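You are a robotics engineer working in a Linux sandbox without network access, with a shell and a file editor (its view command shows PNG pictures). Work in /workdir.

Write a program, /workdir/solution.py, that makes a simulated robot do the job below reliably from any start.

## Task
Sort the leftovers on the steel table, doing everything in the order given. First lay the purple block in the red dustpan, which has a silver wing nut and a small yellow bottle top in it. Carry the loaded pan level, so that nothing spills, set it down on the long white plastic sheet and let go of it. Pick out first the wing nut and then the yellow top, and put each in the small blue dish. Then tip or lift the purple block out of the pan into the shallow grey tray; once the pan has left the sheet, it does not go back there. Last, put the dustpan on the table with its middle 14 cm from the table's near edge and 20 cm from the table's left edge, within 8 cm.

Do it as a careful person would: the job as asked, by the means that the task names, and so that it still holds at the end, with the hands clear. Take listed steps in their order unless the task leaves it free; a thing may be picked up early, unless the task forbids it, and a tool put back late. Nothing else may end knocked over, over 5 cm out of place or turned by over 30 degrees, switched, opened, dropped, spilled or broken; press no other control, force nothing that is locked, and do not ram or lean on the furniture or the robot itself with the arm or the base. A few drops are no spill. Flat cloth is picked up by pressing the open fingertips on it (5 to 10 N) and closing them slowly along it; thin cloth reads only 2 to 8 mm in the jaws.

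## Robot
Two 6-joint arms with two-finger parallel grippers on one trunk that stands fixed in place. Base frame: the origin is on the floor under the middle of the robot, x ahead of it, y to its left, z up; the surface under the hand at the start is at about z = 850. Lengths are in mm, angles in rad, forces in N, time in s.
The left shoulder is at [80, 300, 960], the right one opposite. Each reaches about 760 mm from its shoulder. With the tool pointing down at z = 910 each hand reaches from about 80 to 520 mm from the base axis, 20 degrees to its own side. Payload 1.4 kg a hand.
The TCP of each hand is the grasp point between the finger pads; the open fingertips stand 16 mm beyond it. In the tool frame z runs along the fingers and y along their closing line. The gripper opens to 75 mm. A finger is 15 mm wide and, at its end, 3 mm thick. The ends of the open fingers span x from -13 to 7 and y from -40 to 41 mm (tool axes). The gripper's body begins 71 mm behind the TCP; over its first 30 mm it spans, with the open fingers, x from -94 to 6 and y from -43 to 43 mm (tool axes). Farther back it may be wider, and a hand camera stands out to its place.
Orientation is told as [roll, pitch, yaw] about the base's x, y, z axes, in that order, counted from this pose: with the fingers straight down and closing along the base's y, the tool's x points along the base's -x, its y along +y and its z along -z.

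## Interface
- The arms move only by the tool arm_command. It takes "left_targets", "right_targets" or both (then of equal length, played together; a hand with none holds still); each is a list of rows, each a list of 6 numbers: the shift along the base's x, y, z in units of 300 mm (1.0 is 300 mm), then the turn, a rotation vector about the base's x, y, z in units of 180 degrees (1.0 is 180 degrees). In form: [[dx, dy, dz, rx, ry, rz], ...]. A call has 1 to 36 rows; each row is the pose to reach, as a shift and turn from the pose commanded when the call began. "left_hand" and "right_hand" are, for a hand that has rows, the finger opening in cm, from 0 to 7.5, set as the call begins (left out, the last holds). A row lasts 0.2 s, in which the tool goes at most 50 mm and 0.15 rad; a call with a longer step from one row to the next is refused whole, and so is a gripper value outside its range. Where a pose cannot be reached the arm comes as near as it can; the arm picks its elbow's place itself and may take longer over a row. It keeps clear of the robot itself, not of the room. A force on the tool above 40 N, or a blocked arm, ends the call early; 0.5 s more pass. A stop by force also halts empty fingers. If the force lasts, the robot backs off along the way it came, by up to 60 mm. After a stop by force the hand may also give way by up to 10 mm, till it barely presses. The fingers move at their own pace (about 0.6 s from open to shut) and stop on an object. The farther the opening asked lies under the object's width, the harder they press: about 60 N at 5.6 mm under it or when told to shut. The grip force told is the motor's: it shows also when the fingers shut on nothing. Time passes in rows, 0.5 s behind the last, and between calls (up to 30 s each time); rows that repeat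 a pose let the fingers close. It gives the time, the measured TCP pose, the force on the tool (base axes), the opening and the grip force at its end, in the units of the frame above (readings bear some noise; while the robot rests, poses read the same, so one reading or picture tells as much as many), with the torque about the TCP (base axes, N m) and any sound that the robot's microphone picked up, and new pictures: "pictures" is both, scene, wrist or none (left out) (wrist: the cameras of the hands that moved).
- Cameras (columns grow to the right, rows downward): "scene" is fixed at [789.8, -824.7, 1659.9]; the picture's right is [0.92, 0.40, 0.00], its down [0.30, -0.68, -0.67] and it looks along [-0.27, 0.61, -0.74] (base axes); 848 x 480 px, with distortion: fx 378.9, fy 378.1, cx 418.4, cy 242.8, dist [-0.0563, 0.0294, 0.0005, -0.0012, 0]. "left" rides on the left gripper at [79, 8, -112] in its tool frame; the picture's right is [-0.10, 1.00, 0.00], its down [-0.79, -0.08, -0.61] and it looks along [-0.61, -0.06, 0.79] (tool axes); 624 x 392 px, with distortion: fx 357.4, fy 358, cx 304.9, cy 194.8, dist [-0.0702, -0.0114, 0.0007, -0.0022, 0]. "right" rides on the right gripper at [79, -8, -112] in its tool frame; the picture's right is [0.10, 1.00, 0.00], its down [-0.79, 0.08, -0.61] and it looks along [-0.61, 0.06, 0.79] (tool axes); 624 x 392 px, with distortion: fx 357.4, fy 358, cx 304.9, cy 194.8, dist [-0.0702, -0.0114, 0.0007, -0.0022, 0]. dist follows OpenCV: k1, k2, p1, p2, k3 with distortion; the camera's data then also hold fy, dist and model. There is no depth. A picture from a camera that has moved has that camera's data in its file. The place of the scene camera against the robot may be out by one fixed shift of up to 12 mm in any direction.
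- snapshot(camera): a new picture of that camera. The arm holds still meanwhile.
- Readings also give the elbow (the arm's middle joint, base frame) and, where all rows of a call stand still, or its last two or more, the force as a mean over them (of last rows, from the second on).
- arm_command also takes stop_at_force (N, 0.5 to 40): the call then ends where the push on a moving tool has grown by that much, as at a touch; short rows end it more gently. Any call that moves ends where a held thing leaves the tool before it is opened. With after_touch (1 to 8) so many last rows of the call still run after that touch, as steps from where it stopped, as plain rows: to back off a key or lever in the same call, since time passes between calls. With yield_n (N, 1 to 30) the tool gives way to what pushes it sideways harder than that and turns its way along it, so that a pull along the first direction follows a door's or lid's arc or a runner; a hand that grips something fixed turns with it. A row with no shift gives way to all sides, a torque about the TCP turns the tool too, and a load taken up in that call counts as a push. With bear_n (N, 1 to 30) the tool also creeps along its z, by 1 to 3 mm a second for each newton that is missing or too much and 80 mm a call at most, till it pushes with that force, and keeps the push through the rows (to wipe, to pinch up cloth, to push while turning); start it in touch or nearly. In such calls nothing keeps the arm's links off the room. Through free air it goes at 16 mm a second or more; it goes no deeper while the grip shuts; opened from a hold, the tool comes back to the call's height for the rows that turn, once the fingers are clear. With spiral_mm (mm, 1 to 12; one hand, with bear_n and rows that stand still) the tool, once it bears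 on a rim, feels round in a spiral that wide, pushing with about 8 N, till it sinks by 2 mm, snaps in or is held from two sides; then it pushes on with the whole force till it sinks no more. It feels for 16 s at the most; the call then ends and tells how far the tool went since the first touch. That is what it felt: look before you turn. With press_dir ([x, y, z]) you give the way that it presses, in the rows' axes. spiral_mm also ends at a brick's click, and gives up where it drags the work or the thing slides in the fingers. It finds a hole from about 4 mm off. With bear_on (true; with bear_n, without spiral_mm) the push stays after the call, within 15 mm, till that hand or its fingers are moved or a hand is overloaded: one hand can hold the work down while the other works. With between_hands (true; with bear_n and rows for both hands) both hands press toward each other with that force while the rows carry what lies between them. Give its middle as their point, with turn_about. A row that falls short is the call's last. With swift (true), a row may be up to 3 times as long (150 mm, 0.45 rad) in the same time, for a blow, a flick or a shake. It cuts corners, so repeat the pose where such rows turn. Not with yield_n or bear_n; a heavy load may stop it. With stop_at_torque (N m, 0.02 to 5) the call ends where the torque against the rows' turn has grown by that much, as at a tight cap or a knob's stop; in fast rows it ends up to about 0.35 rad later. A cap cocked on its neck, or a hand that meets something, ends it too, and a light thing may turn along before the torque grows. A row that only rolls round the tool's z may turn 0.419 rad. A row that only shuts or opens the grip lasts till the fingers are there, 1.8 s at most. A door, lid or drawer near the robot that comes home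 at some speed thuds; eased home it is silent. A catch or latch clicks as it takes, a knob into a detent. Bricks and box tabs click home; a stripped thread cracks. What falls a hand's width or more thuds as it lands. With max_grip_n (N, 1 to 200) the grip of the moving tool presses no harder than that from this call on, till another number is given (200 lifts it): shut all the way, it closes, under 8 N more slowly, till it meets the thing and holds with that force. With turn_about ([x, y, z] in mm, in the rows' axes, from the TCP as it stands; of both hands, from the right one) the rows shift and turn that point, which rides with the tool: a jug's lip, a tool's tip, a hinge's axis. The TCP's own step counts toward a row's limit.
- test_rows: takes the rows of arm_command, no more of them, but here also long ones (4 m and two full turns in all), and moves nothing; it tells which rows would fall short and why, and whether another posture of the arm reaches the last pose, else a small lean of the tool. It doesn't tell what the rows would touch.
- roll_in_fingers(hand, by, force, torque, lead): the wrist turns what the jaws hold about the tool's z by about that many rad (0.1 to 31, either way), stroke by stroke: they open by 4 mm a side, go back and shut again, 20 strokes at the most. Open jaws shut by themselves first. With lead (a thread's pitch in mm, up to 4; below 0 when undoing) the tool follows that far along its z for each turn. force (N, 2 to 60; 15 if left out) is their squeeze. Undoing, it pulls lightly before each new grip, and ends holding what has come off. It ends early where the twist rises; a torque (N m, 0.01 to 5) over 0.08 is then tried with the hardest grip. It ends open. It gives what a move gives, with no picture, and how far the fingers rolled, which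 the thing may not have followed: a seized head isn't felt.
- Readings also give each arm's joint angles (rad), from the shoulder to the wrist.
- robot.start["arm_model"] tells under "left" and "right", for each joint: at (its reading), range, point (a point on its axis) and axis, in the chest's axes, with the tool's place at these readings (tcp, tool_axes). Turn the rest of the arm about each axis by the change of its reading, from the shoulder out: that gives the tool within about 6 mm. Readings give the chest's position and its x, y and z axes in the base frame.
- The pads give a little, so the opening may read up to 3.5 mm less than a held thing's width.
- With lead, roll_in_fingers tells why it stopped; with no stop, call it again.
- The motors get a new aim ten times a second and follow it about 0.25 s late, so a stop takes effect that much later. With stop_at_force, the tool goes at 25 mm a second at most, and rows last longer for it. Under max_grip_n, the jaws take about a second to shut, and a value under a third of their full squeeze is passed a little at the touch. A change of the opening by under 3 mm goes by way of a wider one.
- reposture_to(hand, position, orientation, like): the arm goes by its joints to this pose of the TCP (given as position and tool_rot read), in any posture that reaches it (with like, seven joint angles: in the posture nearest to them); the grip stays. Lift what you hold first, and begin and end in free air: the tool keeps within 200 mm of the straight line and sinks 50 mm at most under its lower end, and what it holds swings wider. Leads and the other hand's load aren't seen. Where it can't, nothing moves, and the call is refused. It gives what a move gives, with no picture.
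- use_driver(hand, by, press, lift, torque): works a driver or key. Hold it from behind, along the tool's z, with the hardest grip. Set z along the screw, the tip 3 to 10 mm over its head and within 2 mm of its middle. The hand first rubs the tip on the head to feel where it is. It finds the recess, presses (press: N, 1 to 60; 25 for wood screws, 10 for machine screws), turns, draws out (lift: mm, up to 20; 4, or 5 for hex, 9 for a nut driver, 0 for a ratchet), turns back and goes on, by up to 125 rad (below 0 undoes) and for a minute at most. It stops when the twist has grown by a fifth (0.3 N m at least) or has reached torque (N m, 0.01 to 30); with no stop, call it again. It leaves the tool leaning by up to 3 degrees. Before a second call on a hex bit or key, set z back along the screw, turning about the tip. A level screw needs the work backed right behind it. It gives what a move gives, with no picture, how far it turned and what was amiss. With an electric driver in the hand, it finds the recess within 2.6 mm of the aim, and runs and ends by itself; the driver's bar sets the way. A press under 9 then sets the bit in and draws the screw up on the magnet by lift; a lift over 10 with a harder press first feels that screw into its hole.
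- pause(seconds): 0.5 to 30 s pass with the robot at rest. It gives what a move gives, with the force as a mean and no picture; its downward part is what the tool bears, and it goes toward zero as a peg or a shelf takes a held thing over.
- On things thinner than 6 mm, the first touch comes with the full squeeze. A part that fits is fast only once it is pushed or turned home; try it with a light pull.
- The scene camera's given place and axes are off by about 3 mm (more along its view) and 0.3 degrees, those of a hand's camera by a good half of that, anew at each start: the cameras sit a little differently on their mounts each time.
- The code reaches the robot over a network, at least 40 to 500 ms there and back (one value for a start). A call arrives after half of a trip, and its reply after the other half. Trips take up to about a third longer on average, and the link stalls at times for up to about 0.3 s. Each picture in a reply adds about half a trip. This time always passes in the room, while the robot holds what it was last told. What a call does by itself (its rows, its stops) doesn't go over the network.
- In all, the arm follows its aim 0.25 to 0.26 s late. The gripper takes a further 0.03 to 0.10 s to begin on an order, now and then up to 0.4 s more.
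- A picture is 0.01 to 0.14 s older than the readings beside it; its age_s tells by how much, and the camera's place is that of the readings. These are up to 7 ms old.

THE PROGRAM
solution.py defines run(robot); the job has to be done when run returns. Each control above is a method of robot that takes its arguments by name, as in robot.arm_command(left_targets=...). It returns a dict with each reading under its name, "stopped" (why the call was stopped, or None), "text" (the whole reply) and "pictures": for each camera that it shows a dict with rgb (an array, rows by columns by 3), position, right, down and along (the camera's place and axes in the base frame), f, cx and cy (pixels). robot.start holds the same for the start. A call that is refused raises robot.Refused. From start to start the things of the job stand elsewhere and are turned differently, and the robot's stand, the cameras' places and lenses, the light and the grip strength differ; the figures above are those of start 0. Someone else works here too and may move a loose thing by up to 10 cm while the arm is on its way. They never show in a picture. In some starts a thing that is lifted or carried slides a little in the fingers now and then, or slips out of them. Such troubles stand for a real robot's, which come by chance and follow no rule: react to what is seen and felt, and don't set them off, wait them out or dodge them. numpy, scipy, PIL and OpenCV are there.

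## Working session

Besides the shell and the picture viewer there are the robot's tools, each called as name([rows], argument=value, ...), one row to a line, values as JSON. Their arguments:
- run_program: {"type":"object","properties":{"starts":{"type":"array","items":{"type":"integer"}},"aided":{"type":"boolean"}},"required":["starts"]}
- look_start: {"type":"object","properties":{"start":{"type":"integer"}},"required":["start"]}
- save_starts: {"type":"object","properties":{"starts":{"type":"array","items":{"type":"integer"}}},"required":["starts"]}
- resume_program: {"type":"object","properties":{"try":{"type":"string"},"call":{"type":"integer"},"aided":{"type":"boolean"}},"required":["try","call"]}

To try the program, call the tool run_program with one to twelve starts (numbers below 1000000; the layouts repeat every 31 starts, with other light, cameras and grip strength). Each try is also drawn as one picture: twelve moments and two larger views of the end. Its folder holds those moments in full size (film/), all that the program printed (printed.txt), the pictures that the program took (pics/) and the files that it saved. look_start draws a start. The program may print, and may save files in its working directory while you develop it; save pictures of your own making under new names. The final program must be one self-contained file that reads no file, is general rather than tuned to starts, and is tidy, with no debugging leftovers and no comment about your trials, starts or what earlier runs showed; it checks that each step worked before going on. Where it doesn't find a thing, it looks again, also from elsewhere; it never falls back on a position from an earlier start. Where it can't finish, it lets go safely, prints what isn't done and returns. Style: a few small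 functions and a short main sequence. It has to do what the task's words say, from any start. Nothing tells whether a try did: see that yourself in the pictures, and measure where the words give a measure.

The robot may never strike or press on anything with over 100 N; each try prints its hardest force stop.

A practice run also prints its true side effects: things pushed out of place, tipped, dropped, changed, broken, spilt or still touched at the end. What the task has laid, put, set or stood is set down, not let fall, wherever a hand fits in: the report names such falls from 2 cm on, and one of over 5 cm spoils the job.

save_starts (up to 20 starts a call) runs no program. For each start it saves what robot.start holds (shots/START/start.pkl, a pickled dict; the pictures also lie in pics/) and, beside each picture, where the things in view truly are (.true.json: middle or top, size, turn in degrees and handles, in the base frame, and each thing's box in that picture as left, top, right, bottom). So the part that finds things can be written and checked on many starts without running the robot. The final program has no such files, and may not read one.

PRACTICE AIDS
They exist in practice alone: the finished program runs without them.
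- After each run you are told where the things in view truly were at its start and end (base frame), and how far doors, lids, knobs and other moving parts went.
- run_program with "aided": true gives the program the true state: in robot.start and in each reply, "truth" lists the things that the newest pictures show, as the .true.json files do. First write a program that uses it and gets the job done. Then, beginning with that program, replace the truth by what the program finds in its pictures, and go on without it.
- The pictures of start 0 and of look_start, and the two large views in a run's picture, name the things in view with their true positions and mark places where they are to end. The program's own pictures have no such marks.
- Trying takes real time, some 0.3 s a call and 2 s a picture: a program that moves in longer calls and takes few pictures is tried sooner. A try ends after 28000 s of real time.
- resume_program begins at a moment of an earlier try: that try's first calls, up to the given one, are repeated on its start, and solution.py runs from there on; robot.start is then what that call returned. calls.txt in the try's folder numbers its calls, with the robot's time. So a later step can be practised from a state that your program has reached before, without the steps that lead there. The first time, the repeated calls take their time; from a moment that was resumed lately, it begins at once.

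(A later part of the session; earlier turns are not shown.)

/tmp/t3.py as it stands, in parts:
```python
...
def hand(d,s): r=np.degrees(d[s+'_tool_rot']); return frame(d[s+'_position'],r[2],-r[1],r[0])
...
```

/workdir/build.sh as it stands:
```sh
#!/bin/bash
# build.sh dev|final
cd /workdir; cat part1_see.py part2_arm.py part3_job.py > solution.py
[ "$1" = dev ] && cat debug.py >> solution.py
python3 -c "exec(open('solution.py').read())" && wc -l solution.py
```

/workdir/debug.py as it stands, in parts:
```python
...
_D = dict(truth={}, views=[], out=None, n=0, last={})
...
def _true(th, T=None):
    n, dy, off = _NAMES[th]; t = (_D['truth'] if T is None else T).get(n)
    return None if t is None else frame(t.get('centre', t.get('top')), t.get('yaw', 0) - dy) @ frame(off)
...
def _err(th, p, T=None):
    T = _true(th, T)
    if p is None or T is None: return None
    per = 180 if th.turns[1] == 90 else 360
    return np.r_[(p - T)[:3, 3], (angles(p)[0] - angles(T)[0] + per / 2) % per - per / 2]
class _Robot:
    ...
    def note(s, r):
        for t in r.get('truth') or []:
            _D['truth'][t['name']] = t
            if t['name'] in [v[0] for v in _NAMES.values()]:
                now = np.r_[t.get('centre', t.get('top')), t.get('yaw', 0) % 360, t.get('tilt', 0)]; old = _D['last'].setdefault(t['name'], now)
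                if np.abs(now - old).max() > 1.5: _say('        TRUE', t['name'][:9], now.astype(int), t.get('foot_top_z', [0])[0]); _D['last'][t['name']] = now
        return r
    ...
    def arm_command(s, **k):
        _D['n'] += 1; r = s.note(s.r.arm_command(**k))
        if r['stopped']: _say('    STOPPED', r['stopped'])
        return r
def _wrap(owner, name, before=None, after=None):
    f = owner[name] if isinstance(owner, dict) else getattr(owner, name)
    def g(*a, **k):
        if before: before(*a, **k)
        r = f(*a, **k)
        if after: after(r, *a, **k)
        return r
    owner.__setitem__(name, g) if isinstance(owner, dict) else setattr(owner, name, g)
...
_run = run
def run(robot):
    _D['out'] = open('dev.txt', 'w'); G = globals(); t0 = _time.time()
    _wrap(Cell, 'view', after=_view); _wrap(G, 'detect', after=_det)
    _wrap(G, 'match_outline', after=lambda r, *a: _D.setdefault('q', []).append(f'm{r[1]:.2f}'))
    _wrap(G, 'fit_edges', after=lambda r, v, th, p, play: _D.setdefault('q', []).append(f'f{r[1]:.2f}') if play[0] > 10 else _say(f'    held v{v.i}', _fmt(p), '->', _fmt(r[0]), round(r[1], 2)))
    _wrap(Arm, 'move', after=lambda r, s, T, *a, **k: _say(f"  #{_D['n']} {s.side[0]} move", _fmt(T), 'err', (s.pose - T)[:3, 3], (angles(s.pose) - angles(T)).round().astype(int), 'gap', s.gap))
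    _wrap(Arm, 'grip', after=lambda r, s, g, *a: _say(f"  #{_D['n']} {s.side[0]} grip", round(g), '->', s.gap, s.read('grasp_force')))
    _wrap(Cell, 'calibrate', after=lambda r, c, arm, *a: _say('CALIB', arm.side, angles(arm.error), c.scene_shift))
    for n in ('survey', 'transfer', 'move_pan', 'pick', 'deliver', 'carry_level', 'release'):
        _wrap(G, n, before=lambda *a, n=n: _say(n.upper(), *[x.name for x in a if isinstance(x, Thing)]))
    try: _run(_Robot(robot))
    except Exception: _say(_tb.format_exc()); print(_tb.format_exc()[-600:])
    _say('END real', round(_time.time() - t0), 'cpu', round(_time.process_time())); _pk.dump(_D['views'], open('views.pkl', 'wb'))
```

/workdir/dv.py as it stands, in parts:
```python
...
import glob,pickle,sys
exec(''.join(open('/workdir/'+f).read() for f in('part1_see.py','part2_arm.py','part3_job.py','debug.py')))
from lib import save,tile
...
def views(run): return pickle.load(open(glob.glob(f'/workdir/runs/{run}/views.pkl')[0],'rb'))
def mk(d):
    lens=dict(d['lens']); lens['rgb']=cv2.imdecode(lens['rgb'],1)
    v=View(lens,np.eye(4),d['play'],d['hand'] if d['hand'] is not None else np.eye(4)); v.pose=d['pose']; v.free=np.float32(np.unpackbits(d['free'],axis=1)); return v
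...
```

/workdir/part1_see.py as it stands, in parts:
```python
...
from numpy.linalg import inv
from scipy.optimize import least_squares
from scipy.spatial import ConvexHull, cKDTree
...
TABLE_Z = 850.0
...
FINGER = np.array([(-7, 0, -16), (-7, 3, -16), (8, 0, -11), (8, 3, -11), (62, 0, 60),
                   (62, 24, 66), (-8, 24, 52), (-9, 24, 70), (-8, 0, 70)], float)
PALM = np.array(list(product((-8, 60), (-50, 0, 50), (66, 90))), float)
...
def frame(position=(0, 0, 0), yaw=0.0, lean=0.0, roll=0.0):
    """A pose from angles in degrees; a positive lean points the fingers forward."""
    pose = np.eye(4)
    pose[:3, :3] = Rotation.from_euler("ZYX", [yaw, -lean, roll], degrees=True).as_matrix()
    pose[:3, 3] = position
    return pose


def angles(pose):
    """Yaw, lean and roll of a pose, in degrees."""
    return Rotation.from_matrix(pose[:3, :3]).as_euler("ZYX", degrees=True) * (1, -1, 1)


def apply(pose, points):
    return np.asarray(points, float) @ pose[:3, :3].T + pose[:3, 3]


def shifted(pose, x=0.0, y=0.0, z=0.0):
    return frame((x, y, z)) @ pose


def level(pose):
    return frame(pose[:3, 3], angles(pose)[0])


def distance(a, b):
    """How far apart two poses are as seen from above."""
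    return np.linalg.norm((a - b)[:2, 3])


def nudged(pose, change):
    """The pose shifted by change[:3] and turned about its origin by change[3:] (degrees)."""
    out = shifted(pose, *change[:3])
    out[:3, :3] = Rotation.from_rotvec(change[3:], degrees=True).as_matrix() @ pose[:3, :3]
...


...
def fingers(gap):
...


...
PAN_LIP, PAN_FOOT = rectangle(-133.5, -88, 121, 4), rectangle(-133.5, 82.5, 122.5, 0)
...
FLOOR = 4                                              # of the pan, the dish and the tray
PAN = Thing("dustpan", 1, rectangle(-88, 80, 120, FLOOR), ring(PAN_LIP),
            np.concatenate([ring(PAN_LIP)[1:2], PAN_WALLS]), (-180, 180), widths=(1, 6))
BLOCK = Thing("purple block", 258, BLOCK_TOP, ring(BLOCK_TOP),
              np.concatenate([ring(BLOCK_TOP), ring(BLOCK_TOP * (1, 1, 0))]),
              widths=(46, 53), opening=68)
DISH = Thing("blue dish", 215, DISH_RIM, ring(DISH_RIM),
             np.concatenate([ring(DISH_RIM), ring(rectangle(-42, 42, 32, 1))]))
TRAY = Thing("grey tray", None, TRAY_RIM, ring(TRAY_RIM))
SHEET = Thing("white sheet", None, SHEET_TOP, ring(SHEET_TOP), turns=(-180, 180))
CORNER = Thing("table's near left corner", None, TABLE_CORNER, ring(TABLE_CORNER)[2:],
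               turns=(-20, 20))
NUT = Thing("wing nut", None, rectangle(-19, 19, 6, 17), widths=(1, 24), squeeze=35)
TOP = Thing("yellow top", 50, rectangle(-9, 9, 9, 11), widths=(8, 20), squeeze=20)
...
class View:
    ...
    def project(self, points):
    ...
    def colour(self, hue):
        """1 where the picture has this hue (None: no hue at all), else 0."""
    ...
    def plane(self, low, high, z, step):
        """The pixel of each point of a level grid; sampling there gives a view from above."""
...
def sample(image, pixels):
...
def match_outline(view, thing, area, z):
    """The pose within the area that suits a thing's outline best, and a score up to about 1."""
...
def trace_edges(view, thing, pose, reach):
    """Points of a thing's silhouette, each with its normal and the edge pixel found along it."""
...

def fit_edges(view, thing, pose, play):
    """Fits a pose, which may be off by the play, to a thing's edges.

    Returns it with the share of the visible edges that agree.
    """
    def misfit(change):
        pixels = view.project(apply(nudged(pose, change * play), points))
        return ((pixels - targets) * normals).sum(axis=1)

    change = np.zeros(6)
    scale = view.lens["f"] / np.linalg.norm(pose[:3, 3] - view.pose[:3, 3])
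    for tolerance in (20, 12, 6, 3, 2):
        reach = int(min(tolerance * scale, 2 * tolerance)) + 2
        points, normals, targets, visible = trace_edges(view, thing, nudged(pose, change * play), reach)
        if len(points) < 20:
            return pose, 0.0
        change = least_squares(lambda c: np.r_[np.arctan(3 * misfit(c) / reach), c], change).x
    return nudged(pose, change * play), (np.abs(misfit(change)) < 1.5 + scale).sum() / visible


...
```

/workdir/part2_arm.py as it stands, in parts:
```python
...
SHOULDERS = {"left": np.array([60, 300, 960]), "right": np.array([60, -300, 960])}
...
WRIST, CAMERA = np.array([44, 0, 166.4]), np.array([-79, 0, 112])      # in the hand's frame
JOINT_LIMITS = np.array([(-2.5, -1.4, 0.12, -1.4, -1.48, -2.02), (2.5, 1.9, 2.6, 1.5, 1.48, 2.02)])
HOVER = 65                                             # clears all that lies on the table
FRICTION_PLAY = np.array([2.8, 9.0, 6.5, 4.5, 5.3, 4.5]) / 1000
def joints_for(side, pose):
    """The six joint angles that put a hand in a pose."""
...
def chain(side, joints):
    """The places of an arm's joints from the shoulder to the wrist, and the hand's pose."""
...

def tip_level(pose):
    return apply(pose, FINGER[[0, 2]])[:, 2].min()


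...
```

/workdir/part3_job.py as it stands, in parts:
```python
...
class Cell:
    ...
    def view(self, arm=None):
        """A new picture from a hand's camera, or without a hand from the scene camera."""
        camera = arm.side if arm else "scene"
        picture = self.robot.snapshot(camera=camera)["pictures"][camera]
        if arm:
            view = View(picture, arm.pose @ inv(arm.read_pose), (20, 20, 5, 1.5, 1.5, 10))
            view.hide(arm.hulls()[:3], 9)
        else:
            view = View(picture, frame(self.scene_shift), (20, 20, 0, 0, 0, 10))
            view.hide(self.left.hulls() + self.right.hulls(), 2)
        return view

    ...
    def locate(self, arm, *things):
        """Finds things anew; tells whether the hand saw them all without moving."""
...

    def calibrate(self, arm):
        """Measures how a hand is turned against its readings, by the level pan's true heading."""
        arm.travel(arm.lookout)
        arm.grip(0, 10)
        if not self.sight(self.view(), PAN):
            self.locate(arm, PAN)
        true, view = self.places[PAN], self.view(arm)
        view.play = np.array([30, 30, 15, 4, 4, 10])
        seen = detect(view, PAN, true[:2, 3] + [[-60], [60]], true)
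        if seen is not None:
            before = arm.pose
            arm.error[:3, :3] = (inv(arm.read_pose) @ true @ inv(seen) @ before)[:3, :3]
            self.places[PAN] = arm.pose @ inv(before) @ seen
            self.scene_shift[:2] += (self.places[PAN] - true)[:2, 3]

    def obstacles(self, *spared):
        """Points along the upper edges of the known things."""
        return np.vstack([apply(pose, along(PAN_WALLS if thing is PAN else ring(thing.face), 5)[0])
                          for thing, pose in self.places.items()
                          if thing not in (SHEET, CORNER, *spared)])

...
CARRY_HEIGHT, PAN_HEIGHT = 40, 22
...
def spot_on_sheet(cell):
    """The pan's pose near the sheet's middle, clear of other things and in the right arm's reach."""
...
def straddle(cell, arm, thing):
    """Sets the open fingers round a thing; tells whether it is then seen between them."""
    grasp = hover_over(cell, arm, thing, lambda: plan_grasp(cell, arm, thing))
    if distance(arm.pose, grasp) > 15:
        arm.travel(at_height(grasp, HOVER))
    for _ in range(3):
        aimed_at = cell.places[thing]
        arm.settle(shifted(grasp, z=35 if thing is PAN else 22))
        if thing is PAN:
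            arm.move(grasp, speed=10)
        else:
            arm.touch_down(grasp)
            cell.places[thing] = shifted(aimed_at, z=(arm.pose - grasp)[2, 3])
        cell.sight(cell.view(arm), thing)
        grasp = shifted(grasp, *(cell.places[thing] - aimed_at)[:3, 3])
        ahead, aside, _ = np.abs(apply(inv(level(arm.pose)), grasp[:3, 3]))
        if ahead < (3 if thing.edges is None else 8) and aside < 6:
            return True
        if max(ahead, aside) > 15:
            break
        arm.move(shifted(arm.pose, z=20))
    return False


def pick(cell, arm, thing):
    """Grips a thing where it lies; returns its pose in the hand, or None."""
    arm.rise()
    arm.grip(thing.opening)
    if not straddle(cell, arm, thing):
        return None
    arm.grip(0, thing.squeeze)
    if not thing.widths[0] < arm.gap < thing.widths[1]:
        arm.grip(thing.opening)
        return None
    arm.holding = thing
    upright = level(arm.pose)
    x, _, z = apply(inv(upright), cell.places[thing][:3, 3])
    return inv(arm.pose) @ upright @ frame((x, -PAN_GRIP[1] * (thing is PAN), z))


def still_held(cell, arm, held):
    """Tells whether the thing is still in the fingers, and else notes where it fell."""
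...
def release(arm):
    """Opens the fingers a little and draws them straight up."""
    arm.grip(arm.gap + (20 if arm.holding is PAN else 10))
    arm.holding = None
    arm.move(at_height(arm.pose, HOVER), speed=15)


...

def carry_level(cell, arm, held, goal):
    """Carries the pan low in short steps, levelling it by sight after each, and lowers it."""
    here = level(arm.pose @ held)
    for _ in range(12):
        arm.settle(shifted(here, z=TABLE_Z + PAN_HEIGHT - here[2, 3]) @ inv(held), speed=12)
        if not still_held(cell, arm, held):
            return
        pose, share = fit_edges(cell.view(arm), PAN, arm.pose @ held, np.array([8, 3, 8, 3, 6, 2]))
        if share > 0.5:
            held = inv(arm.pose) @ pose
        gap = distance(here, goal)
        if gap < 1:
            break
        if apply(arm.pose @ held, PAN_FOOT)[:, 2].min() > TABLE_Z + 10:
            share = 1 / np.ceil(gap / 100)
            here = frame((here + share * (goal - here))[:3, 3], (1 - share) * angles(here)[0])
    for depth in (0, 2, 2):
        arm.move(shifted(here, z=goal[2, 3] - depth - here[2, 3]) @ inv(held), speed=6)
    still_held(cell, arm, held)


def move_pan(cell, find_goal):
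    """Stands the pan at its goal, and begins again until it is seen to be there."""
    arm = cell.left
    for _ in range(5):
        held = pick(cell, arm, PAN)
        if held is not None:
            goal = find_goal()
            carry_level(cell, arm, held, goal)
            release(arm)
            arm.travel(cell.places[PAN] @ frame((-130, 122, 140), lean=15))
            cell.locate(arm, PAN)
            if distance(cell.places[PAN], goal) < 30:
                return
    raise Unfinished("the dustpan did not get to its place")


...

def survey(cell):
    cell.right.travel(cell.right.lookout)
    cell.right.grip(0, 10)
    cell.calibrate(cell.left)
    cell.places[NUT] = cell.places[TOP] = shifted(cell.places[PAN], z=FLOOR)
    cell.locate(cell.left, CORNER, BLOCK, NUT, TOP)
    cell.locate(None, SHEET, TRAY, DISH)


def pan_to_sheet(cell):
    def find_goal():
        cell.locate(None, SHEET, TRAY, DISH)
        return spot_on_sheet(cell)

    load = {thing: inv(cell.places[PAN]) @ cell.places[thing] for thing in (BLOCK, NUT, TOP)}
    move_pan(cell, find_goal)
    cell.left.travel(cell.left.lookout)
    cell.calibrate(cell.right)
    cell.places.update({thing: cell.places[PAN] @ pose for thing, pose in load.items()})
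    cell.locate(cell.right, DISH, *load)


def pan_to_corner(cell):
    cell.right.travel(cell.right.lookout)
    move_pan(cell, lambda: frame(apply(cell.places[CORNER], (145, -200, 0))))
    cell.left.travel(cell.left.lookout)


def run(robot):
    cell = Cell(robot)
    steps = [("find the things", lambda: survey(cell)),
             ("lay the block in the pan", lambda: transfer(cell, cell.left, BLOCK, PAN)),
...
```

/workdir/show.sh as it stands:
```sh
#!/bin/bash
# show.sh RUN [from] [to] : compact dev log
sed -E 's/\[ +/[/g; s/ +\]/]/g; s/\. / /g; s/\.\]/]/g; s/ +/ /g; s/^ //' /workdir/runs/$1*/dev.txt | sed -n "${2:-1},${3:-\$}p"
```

View /tmp/a.png

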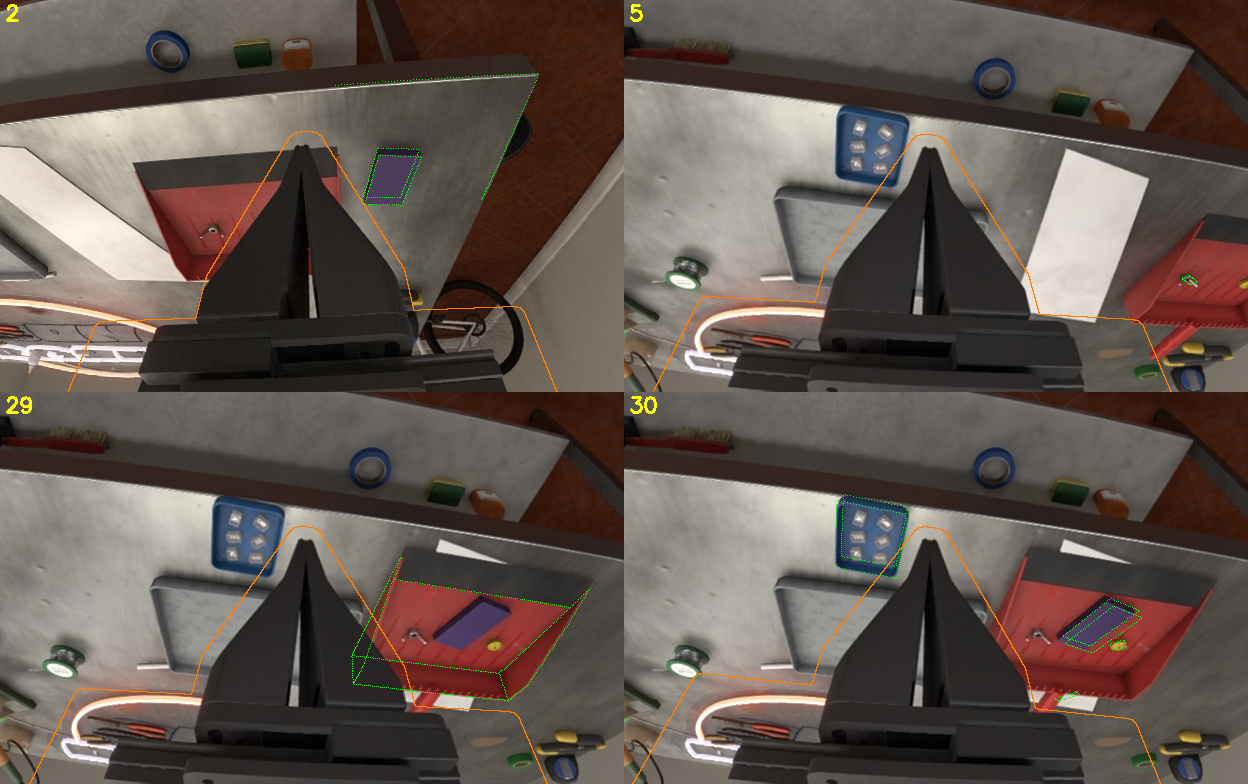

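```bash
cd /workdir && python3 - <<'E'
s=open('part2_arm.py').read()
s=s[:s.index('def tip_level')]
s=s.replace("JOINT_LIMITS = np.array([(-2.5, -1.4, 0.12, -1.4, -1.48, -2.02), (2.5, 1.9, 2.6, 1.5, 1.48, 2.02)])","JOINT_LIMITS = np.array([(-1.6, -1.0, 0.4, -1.4, -1.45, -2.0), (1.6, 1.9, 2.6, 1.48, 1.45, 2.0)])")
s+='''def joint_margin(side, pose):
    joints = joints_for(side, pose)
    return np.min([joints - JOINT_LIMITS[0], JOINT_LIMITS[1] - joints])


def nearest_joints(side, pose):
    """The joint angles for a pose, leaning the hand outward if only that brings it into reach."""
    x, y, _ = pose[:3, 3] - SHOULDERS[side]
    outward = np.array([0, 0, 0, y, -x, 0]) / np.hypot(x, y)

    def margin(angle):
        return joint_margin(side, nudged(pose, outward * angle))

    angle = brentq(margin, 0, 35) if margin(0) < 0 < margin(35) else 0
    return np.clip(joints_for(side, nudged(pose, outward * angle)), *JOINT_LIMITS)


def tip_level(pose):
    return apply(pose, FINGER[[0, 2]])[:, 2].min()


def at_height(pose, height):
    """A hand's pose, raised or lowered till the fingertips are so far over the table."""
    return shifted(pose, z=TABLE_Z + height - tip_level(pose))


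class Arm:
    """Moves one hand. Its true pose is the one that is read, times an error that is measured."""

    def __init__(self, robot, side):
        self.robot, self.side, self.reply = robot, side, robot.start
        self.error, self.holding = np.eye(4), None
        self.commanded = self.read_pose
        self.sag = np.zeros(6)                         # how far a load holds the joints back
        self.lookout = frame((300, SHOULDERS[side][1], TABLE_Z + 200), lean=10)

    def read(self, name):
        return self.reply[f"{self.side}_{name}"]

    @property
    def read_pose(self):
        roll, pitch, yaw = np.degrees(self.read("tool_rot"))
        return frame(self.read("position"), yaw, -pitch, roll)

    @property
    def pose(self):
        return self.read_pose @ self.error

    @property
    def gap(self):
        return self.read("finger_gap")

    def reaches(self, pose):
        return joint_margin(self.side, pose @ inv(self.error)) > 0.03

    def path(self, target, speed):
        """The poses to command for a smooth move: they lead the joints by friction and sag."""
        ends = self.read_pose, target @ inv(self.error)
        start, end = (np.r_[pose[:3, 3], angles(pose)] for pose in ends)
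        steps = max(np.linalg.norm((end - start)[:3]) / speed, np.abs(end - start)[3:].sum() / 6)
        joints = joints_for(self.side, self.read_pose)
        lead = joints_for(self.side, self.commanded) - joints - self.sag
        play = np.clip(lead, -FRICTION_PLAY, FRICTION_PLAY)
        strain = lead - play
        for share in np.sin(np.linspace(0, np.pi / 2, int(1.6 * steps) + 4)[1:]) ** 2:
            step = start + (end - start) * share
            previous, joints = joints, nearest_joints(self.side, frame(step[:3], *step[3:]))
            play = np.clip(play + 4 * (joints - previous), -FRICTION_PLAY, FRICTION_PLAY)
            yield chain(self.side, joints + play + self.sag + strain * (1 - share))[1]

    def command(self, poses, **options):
        """Plays poses; tells whether nothing stopped the arm."""
        rows = [[*(pose - self.commanded)[:3, 3] / 300,
                 *Rotation.from_matrix((pose @ inv(self.commanded))[:3, :3]).as_rotvec() / np.pi]
                for pose in poses]
        self.reply = self.robot.arm_command(**{f"{self.side}_targets": rows}, **options)
        self.commanded = self.read_pose if self.reply["stopped"] else poses[-1]
        return not self.reply["stopped"]

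    def move(self, target, speed=35):
        """Goes to a pose at up to so many mm a row."""
        poses = list(self.path(target, speed))
        return self.command(poses[:36]) and (len(poses) <= 36 or self.move(target, speed))

    def settle(self, target, speed=20, tolerance=3):
        """Goes to a pose in free air and makes up for what the soft joints leave of the way."""
        wanted = nearest_joints(self.side, target @ inv(self.error))
        for _ in range(4):
            if not self.move(target, speed) or np.linalg.norm((self.pose - target)[:3, 3]) < tolerance:
                return
            self.sag = np.clip(self.sag + wanted - joints_for(self.side, self.read_pose), -0.1, 0.1)

    def rise(self):
        if tip_level(self.pose) < TABLE_Z + HOVER - 8:
            self.move(at_height(self.pose, HOVER), speed=20)

    def travel(self, target):
        """Takes the empty hand to a pose above the things on the table."""
        self.rise()
        if not np.allclose(self.pose, target, atol=[0.03, 0.03, 0.03, 5]):
            self.move(target)

    def touch_down(self, target):
        """Sinks to a pose on a surface, and on until the surface holds the hand back."""
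        for depth in (6, 11, 16):
            aim = shifted(target, z=-depth)
            if not self.move(aim, speed=10) or self.pose[2, 3] > aim[2, 3] + 2.5:
                return

    def grip(self, gap, force=200):
        """Sets the fingers' opening; when they shut, gives them time to build up their force."""
        self.sag = np.zeros(6)
        self.command([self.commanded] * (1 if gap else 5), max_grip_n=force,
                     **{f"{self.side}_hand": min(gap, 75) / 10})

    def hulls(self):
        """Convex bodies round the fingers, the palm and the links."""
        pose = self.read_pose
        joints = [SHOULDERS[self.side] - (0, 0, 90), *chain(self.side, joints_for(self.side, pose))[0],
                  apply(pose, WRIST - (0, 0, 66)), apply(pose, CAMERA)]
        cube = np.array(list(product((-34, 34), repeat=3)))
        return ([apply(pose, part) for part in (*fingers(self.gap), PALM)]
                + [np.vstack([a + cube, b + cube]) for a, b in zip(joints, joints[1:])])

    def overlook(self, place):
        """Takes the hand to where its camera sees a place and all round it past the fingers."""
        x, y, _ = place[:3, 3] - SHOULDERS[self.side]
        out = np.clip(np.hypot(x, y) - 180, 220, 460)
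        lean = np.degrees(np.arctan2(np.hypot(x, y) - out + 115, 245)) - 25
        heading = frame(SHOULDERS[self.side] * (1, 1, 0), np.degrees(np.arctan2(y, x)))
        self.travel(heading @ frame((out, 0, TABLE_Z + 180), lean=lean))
'''
open('part2_arm.py','w').write(s)

s=open('part1_see.py').read()
s=s.replace("import least_squares","import brentq, least_squares")
s=s[:s.index('def fit_edges(')]
s+='''def fit_edges(view, thing, guess):
    """Fits a pose to a thing's edges; returns it with the share of the visible edges that agree.

    The view's play tells how far the guess may be shifted, tilted about the pivot and turned.
    """
    def changed(change):
        *offsets, turn = change * view.play
        return nudged(view.pivot, (*offsets, 0)) @ inv(view.pivot) @ guess @ frame(yaw=turn)

    def misfit(change):
        return ((view.project(apply(changed(change), points)) - targets) * normals).sum(axis=1)

    change = np.zeros(6)
    scale = view.lens["f"] / np.linalg.norm(guess[:3, 3] - view.pose[:3, 3])
    for tolerance in (20, 12, 6, 3, 2):
        reach = int(min(tolerance * scale, 2 * tolerance)) + 2
        points, normals, targets, visible = trace_edges(view, thing, changed(change), reach)
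        if len(points) < 20:
            return guess, 0.0
        change = least_squares(lambda c: np.r_[np.arctan(3 * misfit(c) / reach), c], change,
                               ftol=1e-3).x
    return changed(change), (np.abs(misfit(change)) < 1.5 + scale).sum() / visible


def match_blob(view, thing, area, z):
    """The poses of the patches that have a small thing's size and colour."""
    length, _, height = thing.face.max(axis=0) * (2, 2, 1)
    pixels = view.plane(*area, z + height / 2, 1.0)
    if thing.hue is None:
        saturation = np.uint8(255 * sample(view.hsv[..., 1], pixels))
        mask = saturation < 0.7 * cv2.medianBlur(saturation, 41)
        mask &= cv2.blur(sample(view.colour(PAN.hue), pixels), (41, 41)) > 0.4
        mask &= cv2.dilate(sample(view.colour(BLOCK.hue), pixels), np.ones((3, 3))) < 0.5
    else:
        mask = sample(view.colour(thing.hue), pixels) > 0.5
    free = sample(view.free, pixels) > 0.99
    mask = cv2.morphologyEx(np.uint8(mask & free), cv2.MORPH_CLOSE, np.ones((3, 3)))
    count, labels = cv2.connectedComponents(mask)
    cut_off = labels[cv2.dilate(np.uint8(~free), np.ones((3, 3))) > 0]
    for label in np.setdiff1d(np.arange(1, count), cut_off):
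        points = np.argwhere(labels == label) + area[0]
        if 90 < len(points) < 800:
            axis = np.linalg.eigh(np.cov(points.T))[1][:, 1]
            if 0.6 * length < np.ptp(points @ axis) < length + 20:
                yield frame((*points.mean(axis=0), z), np.degrees(np.arctan2(axis[1], axis[0])))


def detect(view, thing, area, expected=None):
    """A thing's pose as this picture shows it, or None."""
    z = TABLE_Z if expected is None else expected[2, 3]
    if thing.outline is None:
        return min(match_blob(view, thing, area, z), key=lambda p: distance(p, expected), default=None)
    fits = [(None, 0.0)]
    if thing.edges is not None and expected is not None:
        fits.append(fit_edges(view, thing, expected))
    if fits[-1][1] < 0.9:
        pose, score = match_outline(view, thing, area, z)
        if thing.edges is None:
            in_place = expected is not None and distance(pose, expected) < 20
            return pose if score > (0.4 if in_place else 0.62) else None
        fits += [fit_edges(view, thing, pose @ frame(yaw=turn)) for turn in (0, 90) if score > 0.4]
    pose, share = max(fits, key=lambda fit: fit[1])
    return pose if share > 0.6 else None
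'''
open('part1_see.py','w').write(s)

s=open('part3_job.py').read()
s=s.replace("(20, 20, 5, 1.5, 1.5, 10))","(20, 20, 4, 1, 1, 10), arm.pose)").replace("(20, 20, 0, 0, 0, 10))","(20, 20, 0, 0, 0, 10), frame())")
a=s.index('    def calibrate'); b=s.index('    def obstacles')
s=s[:a]+'''    def calibrate(self, arm, pan):
        """Measures how a hand is turned against its readings, by the level pan's known heading."""
        arm.overlook(pan)
        view = self.view(arm)
        view.play = (30, 30, 5, 4, 4, 10)
        seen = detect(view, PAN, pan[:2, 3] + [[-130], [130]], pan)
        if seen is not None and np.trace((pan @ inv(seen))[:3, :3]) > 1 + 2 * np.cos(0.2):
            arm.error[:3, :3] = (inv(arm.read_pose) @ pan @ inv(seen) @ arm.read_pose)[:3, :3]

'''+s[b:]
s=s.replace("if ahead < (3 if thing.edges is None else 8) and aside < 6:","if ahead < {BLOCK: 15, PAN: 7}.get(thing, 3) and aside < 6:")
s=s.replace("    arm.move(at_height(arm.pose, HOVER), speed=15)\n","    arm.rise()\n")
a=s.index('def carry_level'); b=s.index('def move_pan')
s=s[:a]+'''def carry_level(cell, arm, held, goal):
    """Carries the pan low in short steps, levelling it by sight after each, and lowers it."""
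    here = level(arm.pose @ held)
    for _ in range(12):
        arm.settle(shifted(here, z=TABLE_Z + PAN_HEIGHT - here[2, 3]) @ inv(held), 15, tolerance=6)
        if not still_held(cell, arm, held):
            return
        view = cell.view(arm)
        view.play = (8, 3, 8, 3, 6, 2)
        pose, share = fit_edges(view, PAN, arm.pose @ held)
        if share > 0.5:
            held = inv(arm.pose) @ pose
        gap = distance(here, goal)
        if gap < 1:
            break
        if apply(arm.pose @ held, PAN_FOOT)[:, 2].min() > TABLE_Z + 10:
            share = 1 / np.ceil(gap / 100)
            here = frame((here + share * (goal - here))[:3, 3], (1 - share) * angles(here)[0])
    down = shifted(here, z=goal[2, 3] - here[2, 3]) @ inv(held)
    arm.move(down, speed=8)
    arm.sag = np.zeros(6)
    arm.move(shifted(down, z=-2), speed=8)
    still_held(cell, arm, held)


'''+s[b:]
s=s.replace("arm.travel(cell.places[PAN] @ frame((-130, 122, 140), lean=15))","arm.overlook(cell.places[PAN])")
a=s.index('def survey'); b=s.index('def pan_to_corner')
s=s[:a]+'''def survey(cell):
    for arm in cell.arms:
        arm.travel(arm.lookout)
        arm.grip(2)
    cell.locate(None, PAN)
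    pan = cell.places[PAN]
    cell.calibrate(cell.right, pan)
    cell.right.travel(cell.right.lookout)
    cell.calibrate(cell.left, pan)
    cell.places[NUT] = cell.places[TOP] = shifted(pan, z=FLOOR)
    cell.locate(cell.left, PAN, NUT, TOP)
    cell.scene_shift[:2] = np.clip((cell.places[PAN] - pan)[:2, 3], -20, 20)
    cell.left.travel(cell.left.lookout)
    cell.locate(cell.left, CORNER, BLOCK)
    cell.locate(cell.right, SHEET, TRAY, DISH)


def pan_to_sheet(cell):
    def find_goal():
        cell.locate(cell.right, SHEET, TRAY, DISH)
        return spot_on_sheet(cell)

    load = {thing: inv(cell.places[PAN]) @ cell.places[thing] for thing in (BLOCK, NUT, TOP)}
    move_pan(cell, find_goal)
    cell.left.travel(cell.left.lookout)
    cell.places.update({thing: cell.places[PAN] @ pose for thing, pose in load.items()})
    cell.right.overlook(cell.places[PAN])
    cell.locate(cell.right, PAN, *load)


'''+s[b:]
open('part3_job.py','w').write(s)
s=open('debug.py').read()
s=s.replace("lambda r, v, th, p, play:","lambda r, v, th, p:").replace("if play[0] > 10","if v.play[0] > 10")
s=s.replace("if np.abs(now - old).max() > 1.5:","if np.abs(now - old).max() > 1.5 and not (_D.get('pan') and t['name'] != 'dustpan'):")
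s=s.replace("    try: _run(","    _wrap(G, 'carry_level', before=lambda *a: _D.update(pan=1), after=lambda *a: _D.update(pan=0))\n    try: _run(")
open('debug.py','w').write(s)
E
./build.sh dev; cat > /tmp/t4.py <<'E'
import sys; sys.path.insert(0,'/workdir')
from dv import *
from dv import _err,_true
V=views('012_start5')
for i,d in enumerate(V):
    v=mk(d); o=[]
    for th in(NUT,TOP):
        T=_true(th,d['truth']); o.append([_err(th,p,d['truth'])[[0,1,3]].round().astype(int).tolist() for p in match_blob(v,th,T[:2,3]+[[-130],[130]],T[2,3])])
    if any(o): print(i,d['cam'],o)
E
python3 /tmp/t4.py
```

```text
911 solution.py
0 scene [[[-99, -24, -25], [2, 31, -8], [113, 98, -36]], [[3, 31, -12]]]
2 left [[[-96, -34, 2]], []]
3 scene [[[4, 12, -8], [115, 79, -34]], [[5, 12, -10]]]
5 right [[[-65, -37, -43]], []]
6 scene [[[-97, -43, -23], [4, 12, -8], [115, 79, -41]], [[5, 12, -13]]]
7 left [[[-92, 98, 1]], []]
8 left [[[35, -26, 45]], []]
9 left [[[8, -3, 22]], []]
10 left [[[9, -9, 29]], []]
13 left [[[-95, 82, 1], [7, -9, 29], [59, -127, 76]], []]
16 left [[[-94, 34, -1], [8, -7, 25], [60, -126, 75]], []]
18 left [[], [[-1, -1, -85]]]
19 left [[], [[-22, -1, -82]]]
20 left [[], [[1, 0, 71]]]
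21 left [[], [[-2, -2, 70]]]
22 scene [[[-97, -44, -24], [4, 14, -7], [114, 79, -39]], [[6, 11, -12]]]
23 left [[], [[3, -4, 72]]]
24 left [[], [[0, -1, 69]]]
25 left [[], [[2, -2, 69]]]
26 left [[], [[6, -2, 70]]]
27 left [[[12, -3, 27]], []]
28 scene [[[-22, -79, -89], [1, 4, -5], [37, -81, -88], [109, 65, -57], [109, 117, 44]], [[3, 4, -12]]]
29 right [[[32, 4, -39]], [[44, 10, -52]]]
30 right [[[8, 6, -35]], [[8, 4, -51]]]
```

run_program(starts=[2,3], aided=true)

```text
start 2: the program ran to its end; ended at 280 s after 151 calls; force stops 0; side effects: end cap tipped; dustpan is still touched; picture: runs/013_start2/film.png
truly, at the start (base frame, mm): purple acrylic block middle [505.0, 325.0, 856.0], turned -177.0 degrees; dustpan middle [598.0, 150.0, 882.0], turned 180.0 degrees; white acrylic offcut middle [550.0, -85.0, 851.0], turned 90.0 degrees; wing nut middle [560.0, 90.0, 863.0], turned 90.0 degrees; dish for end caps top [398.0, -269.0, 854.0], turned -57.0 degrees; yellow bottle top middle [560.0, 210.0, 859.0], turned 90.0 degrees; tray for cut strokes top [570.0, -380.0, 853.0], turned -180.0 degrees; bare back strip of the steel table top [495.0, -500.0, 850.0], turned 90.0 degrees; silicone end cap middle [400.0, -295.0, 857.0], turned 87.0 degrees; silicone end cap middle [387.0, -275.0, 857.0], turned -14.0 degrees; silicone end cap middle [421.0, -281.0, 857.0], turned 21.0 degrees; silicone end cap middle [408.0, -261.0, 857.0], turned -40.0 degrees; silicone end cap middle [373.0, -255.0, 857.0], turned -42.0 degrees; silicone end cap middle [395.0, -241.0, 857.0], turned 48.0 degrees; length of soft neon flex middle [686.0, -411.0, 855.0]
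truly, at the end (base frame, mm): purple acrylic block middle [412.0, -140.0, 871.0], turned 141.0 degrees; dustpan middle [424.0, -156.0, 894.0], turned 141.0 degrees; white acrylic offcut middle [550.0, -85.0, 851.0], turned 90.0 degrees; wing nut middle [371.0, -274.0, 863.0], turned -38.0 degrees; dish for end caps top [397.0, -269.0, 854.0], turned -57.0 degrees; yellow bottle top middle [432.0, -89.0, 867.0], turned 51.0 degrees; tray for cut strokes top [570.0, -396.0, 853.0], turned -177.0 degrees; bare back strip of the steel table top [495.0, -500.0, 850.0], turned 90.0 degrees; silicone end cap middle [375.0, -257.0, 859.0], turned -144.0 degrees; silicone end cap middle [383.0, -290.0, 857.0], turned -8.0 degrees; silicone end cap middle [399.0, -295.0, 857.0], turned 87.0 degrees; silicone end cap middle [421.0, -281.0, 857.0], turned 21.0 degrees; length of soft neon flex middle [688.0, -411.0, 855.0]; spring clamp middle [818.0, 349.0, 862.0], turned 95.0 degrees
Stopped: the blue dish can't be found. Not done: put the wing nut in the dish; put the yellow top in the dish; lift the block into the tray; put the pan in its place.

start 3: the program ran to its end; ended at 215 s after 128 calls; force stops 0; side effects: none; picture: runs/013_start3/film.png
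truly, at the start (base frame, mm): purple acrylic block middle [579.0, 336.0, 856.0], turned 58.0 degrees; dustpan middle [598.0, 150.0, 882.0], turned 180.0 degrees; white acrylic offcut middle [550.0, -85.0, 851.0], turned 90.0 degrees; wing nut middle [560.0, 90.0, 863.0], turned 90.0 degrees; dish for end caps top [385.0, -274.0, 854.0], turned -89.0 degrees; yellow bottle top middle [560.0, 210.0, 859.0], turned 90.0 degrees; tray for cut strokes top [570.0, -380.0, 853.0], turned -180.0 degrees; bare back strip of the steel table top [495.0, -500.0, 850.0], turned 90.0 degrees; silicone end cap middle [398.0, -297.0, 857.0], turned -11.0 degrees; silicone end cap middle [372.0, -297.0, 857.0], turned 55.0 degrees; silicone end cap middle [398.0, -273.0, 857.0], turned -72.0 degrees; silicone end cap middle [372.0, -273.0, 857.0], turned -46.0 degrees; silicone end cap middle [398.0, -249.0, 857.0], turned 16.0 degrees; silicone end cap middle [372.0, -249.0, 857.0], turned -74.0 degrees; length of soft neon flex middle [686.0, -411.0, 855.0]
truly, at the end (base frame, mm): purple acrylic block middle [515.0, -89.0, 863.0], turned 0.0 degrees; dustpan middle [586.0, -85.0, 885.0], turned -179.0 degrees; white acrylic offcut middle [550.0, -85.0, 851.0], turned 90.0 degrees; wing nut middle [383.0, -263.0, 865.0], turned 5.0 degrees; dish for end caps top [385.0, -274.0, 854.0], turned -89.0 degrees; yellow bottle top middle [547.0, -26.0, 862.0], turned 91.0 degrees; tray for cut strokes top [570.0, -380.0, 853.0], turned -180.0 degrees; bare back strip of the steel table top [495.0, -500.0, 850.0], turned 90.0 degrees; silicone end cap middle [398.0, -249.0, 857.0], turned 16.0 degrees; silicone end cap middle [372.0, -249.0, 857.0], turned -74.0 degrees; silicone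 end cap middle [398.0, -273.0, 857.0], turned -72.0 degrees; silicone end cap middle [371.0, -274.0, 857.0], turned -46.0 degrees; silicone end cap middle [398.0, -297.0, 857.0], turned -11.0 degrees; silicone end cap middle [372.0, -297.0, 857.0], turned 55.0 degrees; length of soft neon flex middle [686.0, -411.0, 855.0]
Stopped: the wing nut did not get into the blue dish. Not done: put the wing nut in the dish; put the yellow top in the dish; lift the block into the tray; put the pan in its place.
```

```bash
cd /workdir; tail -qn1 runs/013*/dev.txt
```

```text
END real 753 cpu 22
END real 533 cpu 19
```

```bash
cd /workdir; ./show.sh 013_start2 | grep -n "^[A-Z_]* *[a-z ]*$" | tr '\n' ';'; echo; ./show.sh 013_start2 | awk '/^TRANSFER purple/{exit} /see|CALIB/'; ./show.sh 013_start2 | awk '/^TRANSFER wing/{p=1} p' | head -60
```

```text
1:SURVEY;27:TRANSFER purple block dustpan;28:PICK purple block;37:DELIVER dustpan;53:RELEASE;58:MOVE_PAN;59:PICK dustpan;70:CARRY_LEVEL;94:RELEASE;108:TRANSFER wing nut blue dish;109:PICK wing nut;117:PICK wing nut;126:PICK wing nut;140:DELIVER blue dish;154:RELEASE;161:PICK wing nut;199:DELIVER blue dish;
see v0 s dustpan [547 144 850][0 0 0] err [-13.5 -6.1 0 -0.3] m1.14 f0.87 f0.24
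see v1 r dustpan [559 178 872][2 1 4] err [-0.8 27.9 22.1 1.9] f0.43 m0.84 f0.99 f0.44
CALIB right [-1 -3.9 -3.2] [0 0 0]
see v2 l dustpan [567 143 863][-1 2 0] err [7.2 -6.6 13 -1] f0.99
CALIB left [0.7 -1.9 0.1] [0 0 0]
see v3 l dustpan [562 147 856][0 0 0] err [2.5 -3 6.4 -0.3] f0.99
see v3 l ing nut [486 15 854][179 0 0] err [-74.4 -75.2 0 88.5]
see v3 l low top [572 206 854][173 0 0] err [11.5 -4.4 0 83.2]
see v4 l corner [353 474 850][1 0 0] err [3 4 0 0.7] m0.95
see v4 l e block None err None m0.31
see v5 s e block [505 323 850][3 0 0] err [0 -1.9 0 0.1] m1.14 f1.00 f0.36
see v6 r e sheet [548 -111 850][0 0 0] err [-2 -11 0 -0.1] m0.67
see v6 r ey tray None err None m0.44
see v6 r ue dish [400 -276 848][-56 0 -1] err [2.3 -6.9 -2.3 0.6] m0.70 f0.95 f0.59
see v7 s ey tray [572 -393 850][0 0 0] err [2 -13 0 0.1] m0.91
TRANSFER wing nut blue dish
PICK wing nut
#67 r grip 36 -> 36.3 0.1
#68 r move [561 -130 932][54 25 0] err [-0.7 0.2 -2.6] [0 0 0] gap 36.3
see v22 r ing nut [568 -124 860][82 0 0] err [11.8 9.6 2.6 -7.1]
#70 r move [565 -128 899][52 25 0] err [-1.9 -0.5 -6.8] [0 -1 1] gap 36.3
#71 r move [565 -128 899][52 25 0] err [0.8 0.1 0.8] [0 0 0] gap 36.3
#72 r move [565 -128 871][52 25 0] err [2 0.9 11.4] [0 1 0] gap 36.3
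see v23 r ing nut [602 -199 865][-178 0 0] err [46.4 -64.8 8 -86.8]
PICK wing nut
#74 r move [567 -128 932][52 26 0] err [1.7 1.1 7.2] [0 1 -1] gap 36.3
#75 r grip 36 -> 36.3 0.2
#76 r move [597 -199 932][2 25 0] err [-0.5 0.4 0.9] [0 0 0] gap 36.3
see v24 r ing nut [601 -203 865][-180 0 0] err [44.5 -68.5 8 -88.8]
#78 r move [595 -203 904][0 25 0] err [-1.1 0.5 -5] [0 -1 0] gap 36.3
#79 r move [595 -203 904][0 25 0] err [0.9 0.1 1.2] [0 0 0] gap 36.3
#80 r move [595 -203 876][0 25 0] err [1.3 0.8 5] [0 0 0] gap 36.3
see v25 r ing nut [572 -201 864][-180 0 0] err [16.4 -66.7 7 -88.6]
PICK wing nut
#82 r move [597 -202 932][0 25 0] err [0.8 0.3 4.8] [0 1 0] gap 36.3
#83 r grip 36 -> 36.3 0.1
#84 r move [568 -201 932][0 20 0] err [-2.8 2.3 -4.7] [0 -1 0] gap 36.3
see v26 r ing nut [560 -132 864][76 0 0] err [4.3 2 7 -13.1]
#86 r move [557 -135 932][46 20 0] err [0.5 -0.2 1.1] [0 0 0] gap 36.3
see v27 r ing nut [566 -126 864][82 0 0] err [9.7 8.3 7 -7.4]
TRUE purple ac [574 -65 863 179 0] 856.0
#88 r move [562 -130 904][52 25 0] err [-1 -1.4 -5] [0 -1 0] gap 36.3
#89 r move [562 -130 904][52 25 0] err [1.2 1.3 -0.4] [0 0 0] gap 36.3
#90 r move [562 -130 876][52 25 0] err [0.6 0.5 6.7] [0 1 0] gap 36.3
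see v28 r ing nut None err None
TRUE wing nut [557 -140 867 53 3] 857.0
#92 r grip 0 -> 2.2 34.8
DELIVER blue dish
TRUE wing nut [556 -140 892 53 3] 882.0
#93 r move [565 -129 907][52 26 -1] err [-0.8 0.3 0.6] [0 0 0] gap 2.2
TRUE wing nut [473 -138 888 53 3] 878.0
#94 r move [479 -123 907][52 26 -1] err [-0.3 -0.5 -3.4] [0 -1 0] gap 2.2
TRUE wing nut [463 -257 889 350 0] 880.0
#95 r move [476 -259 907][-11 26 -1] err [-2.3 1.2 -2.4] [0 -1 0] gap 2.2
TRUE wing nut [380 -267 890 350 1] 880.0
#96 r move [391 -265 907][-11 26 -1] err [-1.2 -0.3 -2.2] [0 -1 0] gap 2.2
see v29 r ue dish [399 -268 854][-58 0 -1] err [1.4 1.4 4.1 -0.8] f0.90
TRUE wing nut [379 -259 881 3 1] 872.0
#98 r move [390 -258 897][2 26 -1] err [-0.8 0.3 -0.7] [0 0 0] gap 2.2
TRUE wing nut [383 -261 869 3 1] 860.0
#99 r move [390 -258 883][2 26 -1] err [2.5 -1.1 1.8] [0 0 -1] gap 2.2
RELEASE
TRUE wing nut [387 -265 865 9 20] 850.0
#100 r grip 12 -> 12.1 0.2
TRUE wing nut [384 -264 865 7 16] 851.0
#101 r move [392 -258 932][2 26 -1] err [0.1 -0.5 -0.9] [0 0 0] gap 12.1
see v30 r ue dish [397 -269 857][-57 0 0] err [-0.9 -0.3 6.9 -0.3] f0.91
see v30 r ing nut [468 -176 853][85 0 0] err [83.8 87.9 -3 77.8]
PICK wing nut
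#103 r grip 36 -> 36.0 0.1
#104 r move [467 -171 932][-85 20 0] err [0.1 -0.3 0.4] [0 0 0] gap 36.0
see v31 r ing nut None err None
see v32 s ing nut None err None
see v33 l ing nut None err None
#108 r move [300 -300 1050][0 10 0] err [0 0.3 -0.4] [0 0 0] gap 36.0
```

```bash
cd /workdir; python3 dv.py 013_start2 1 3 22 23 27 28 29 30
```

```text
(no output)
```

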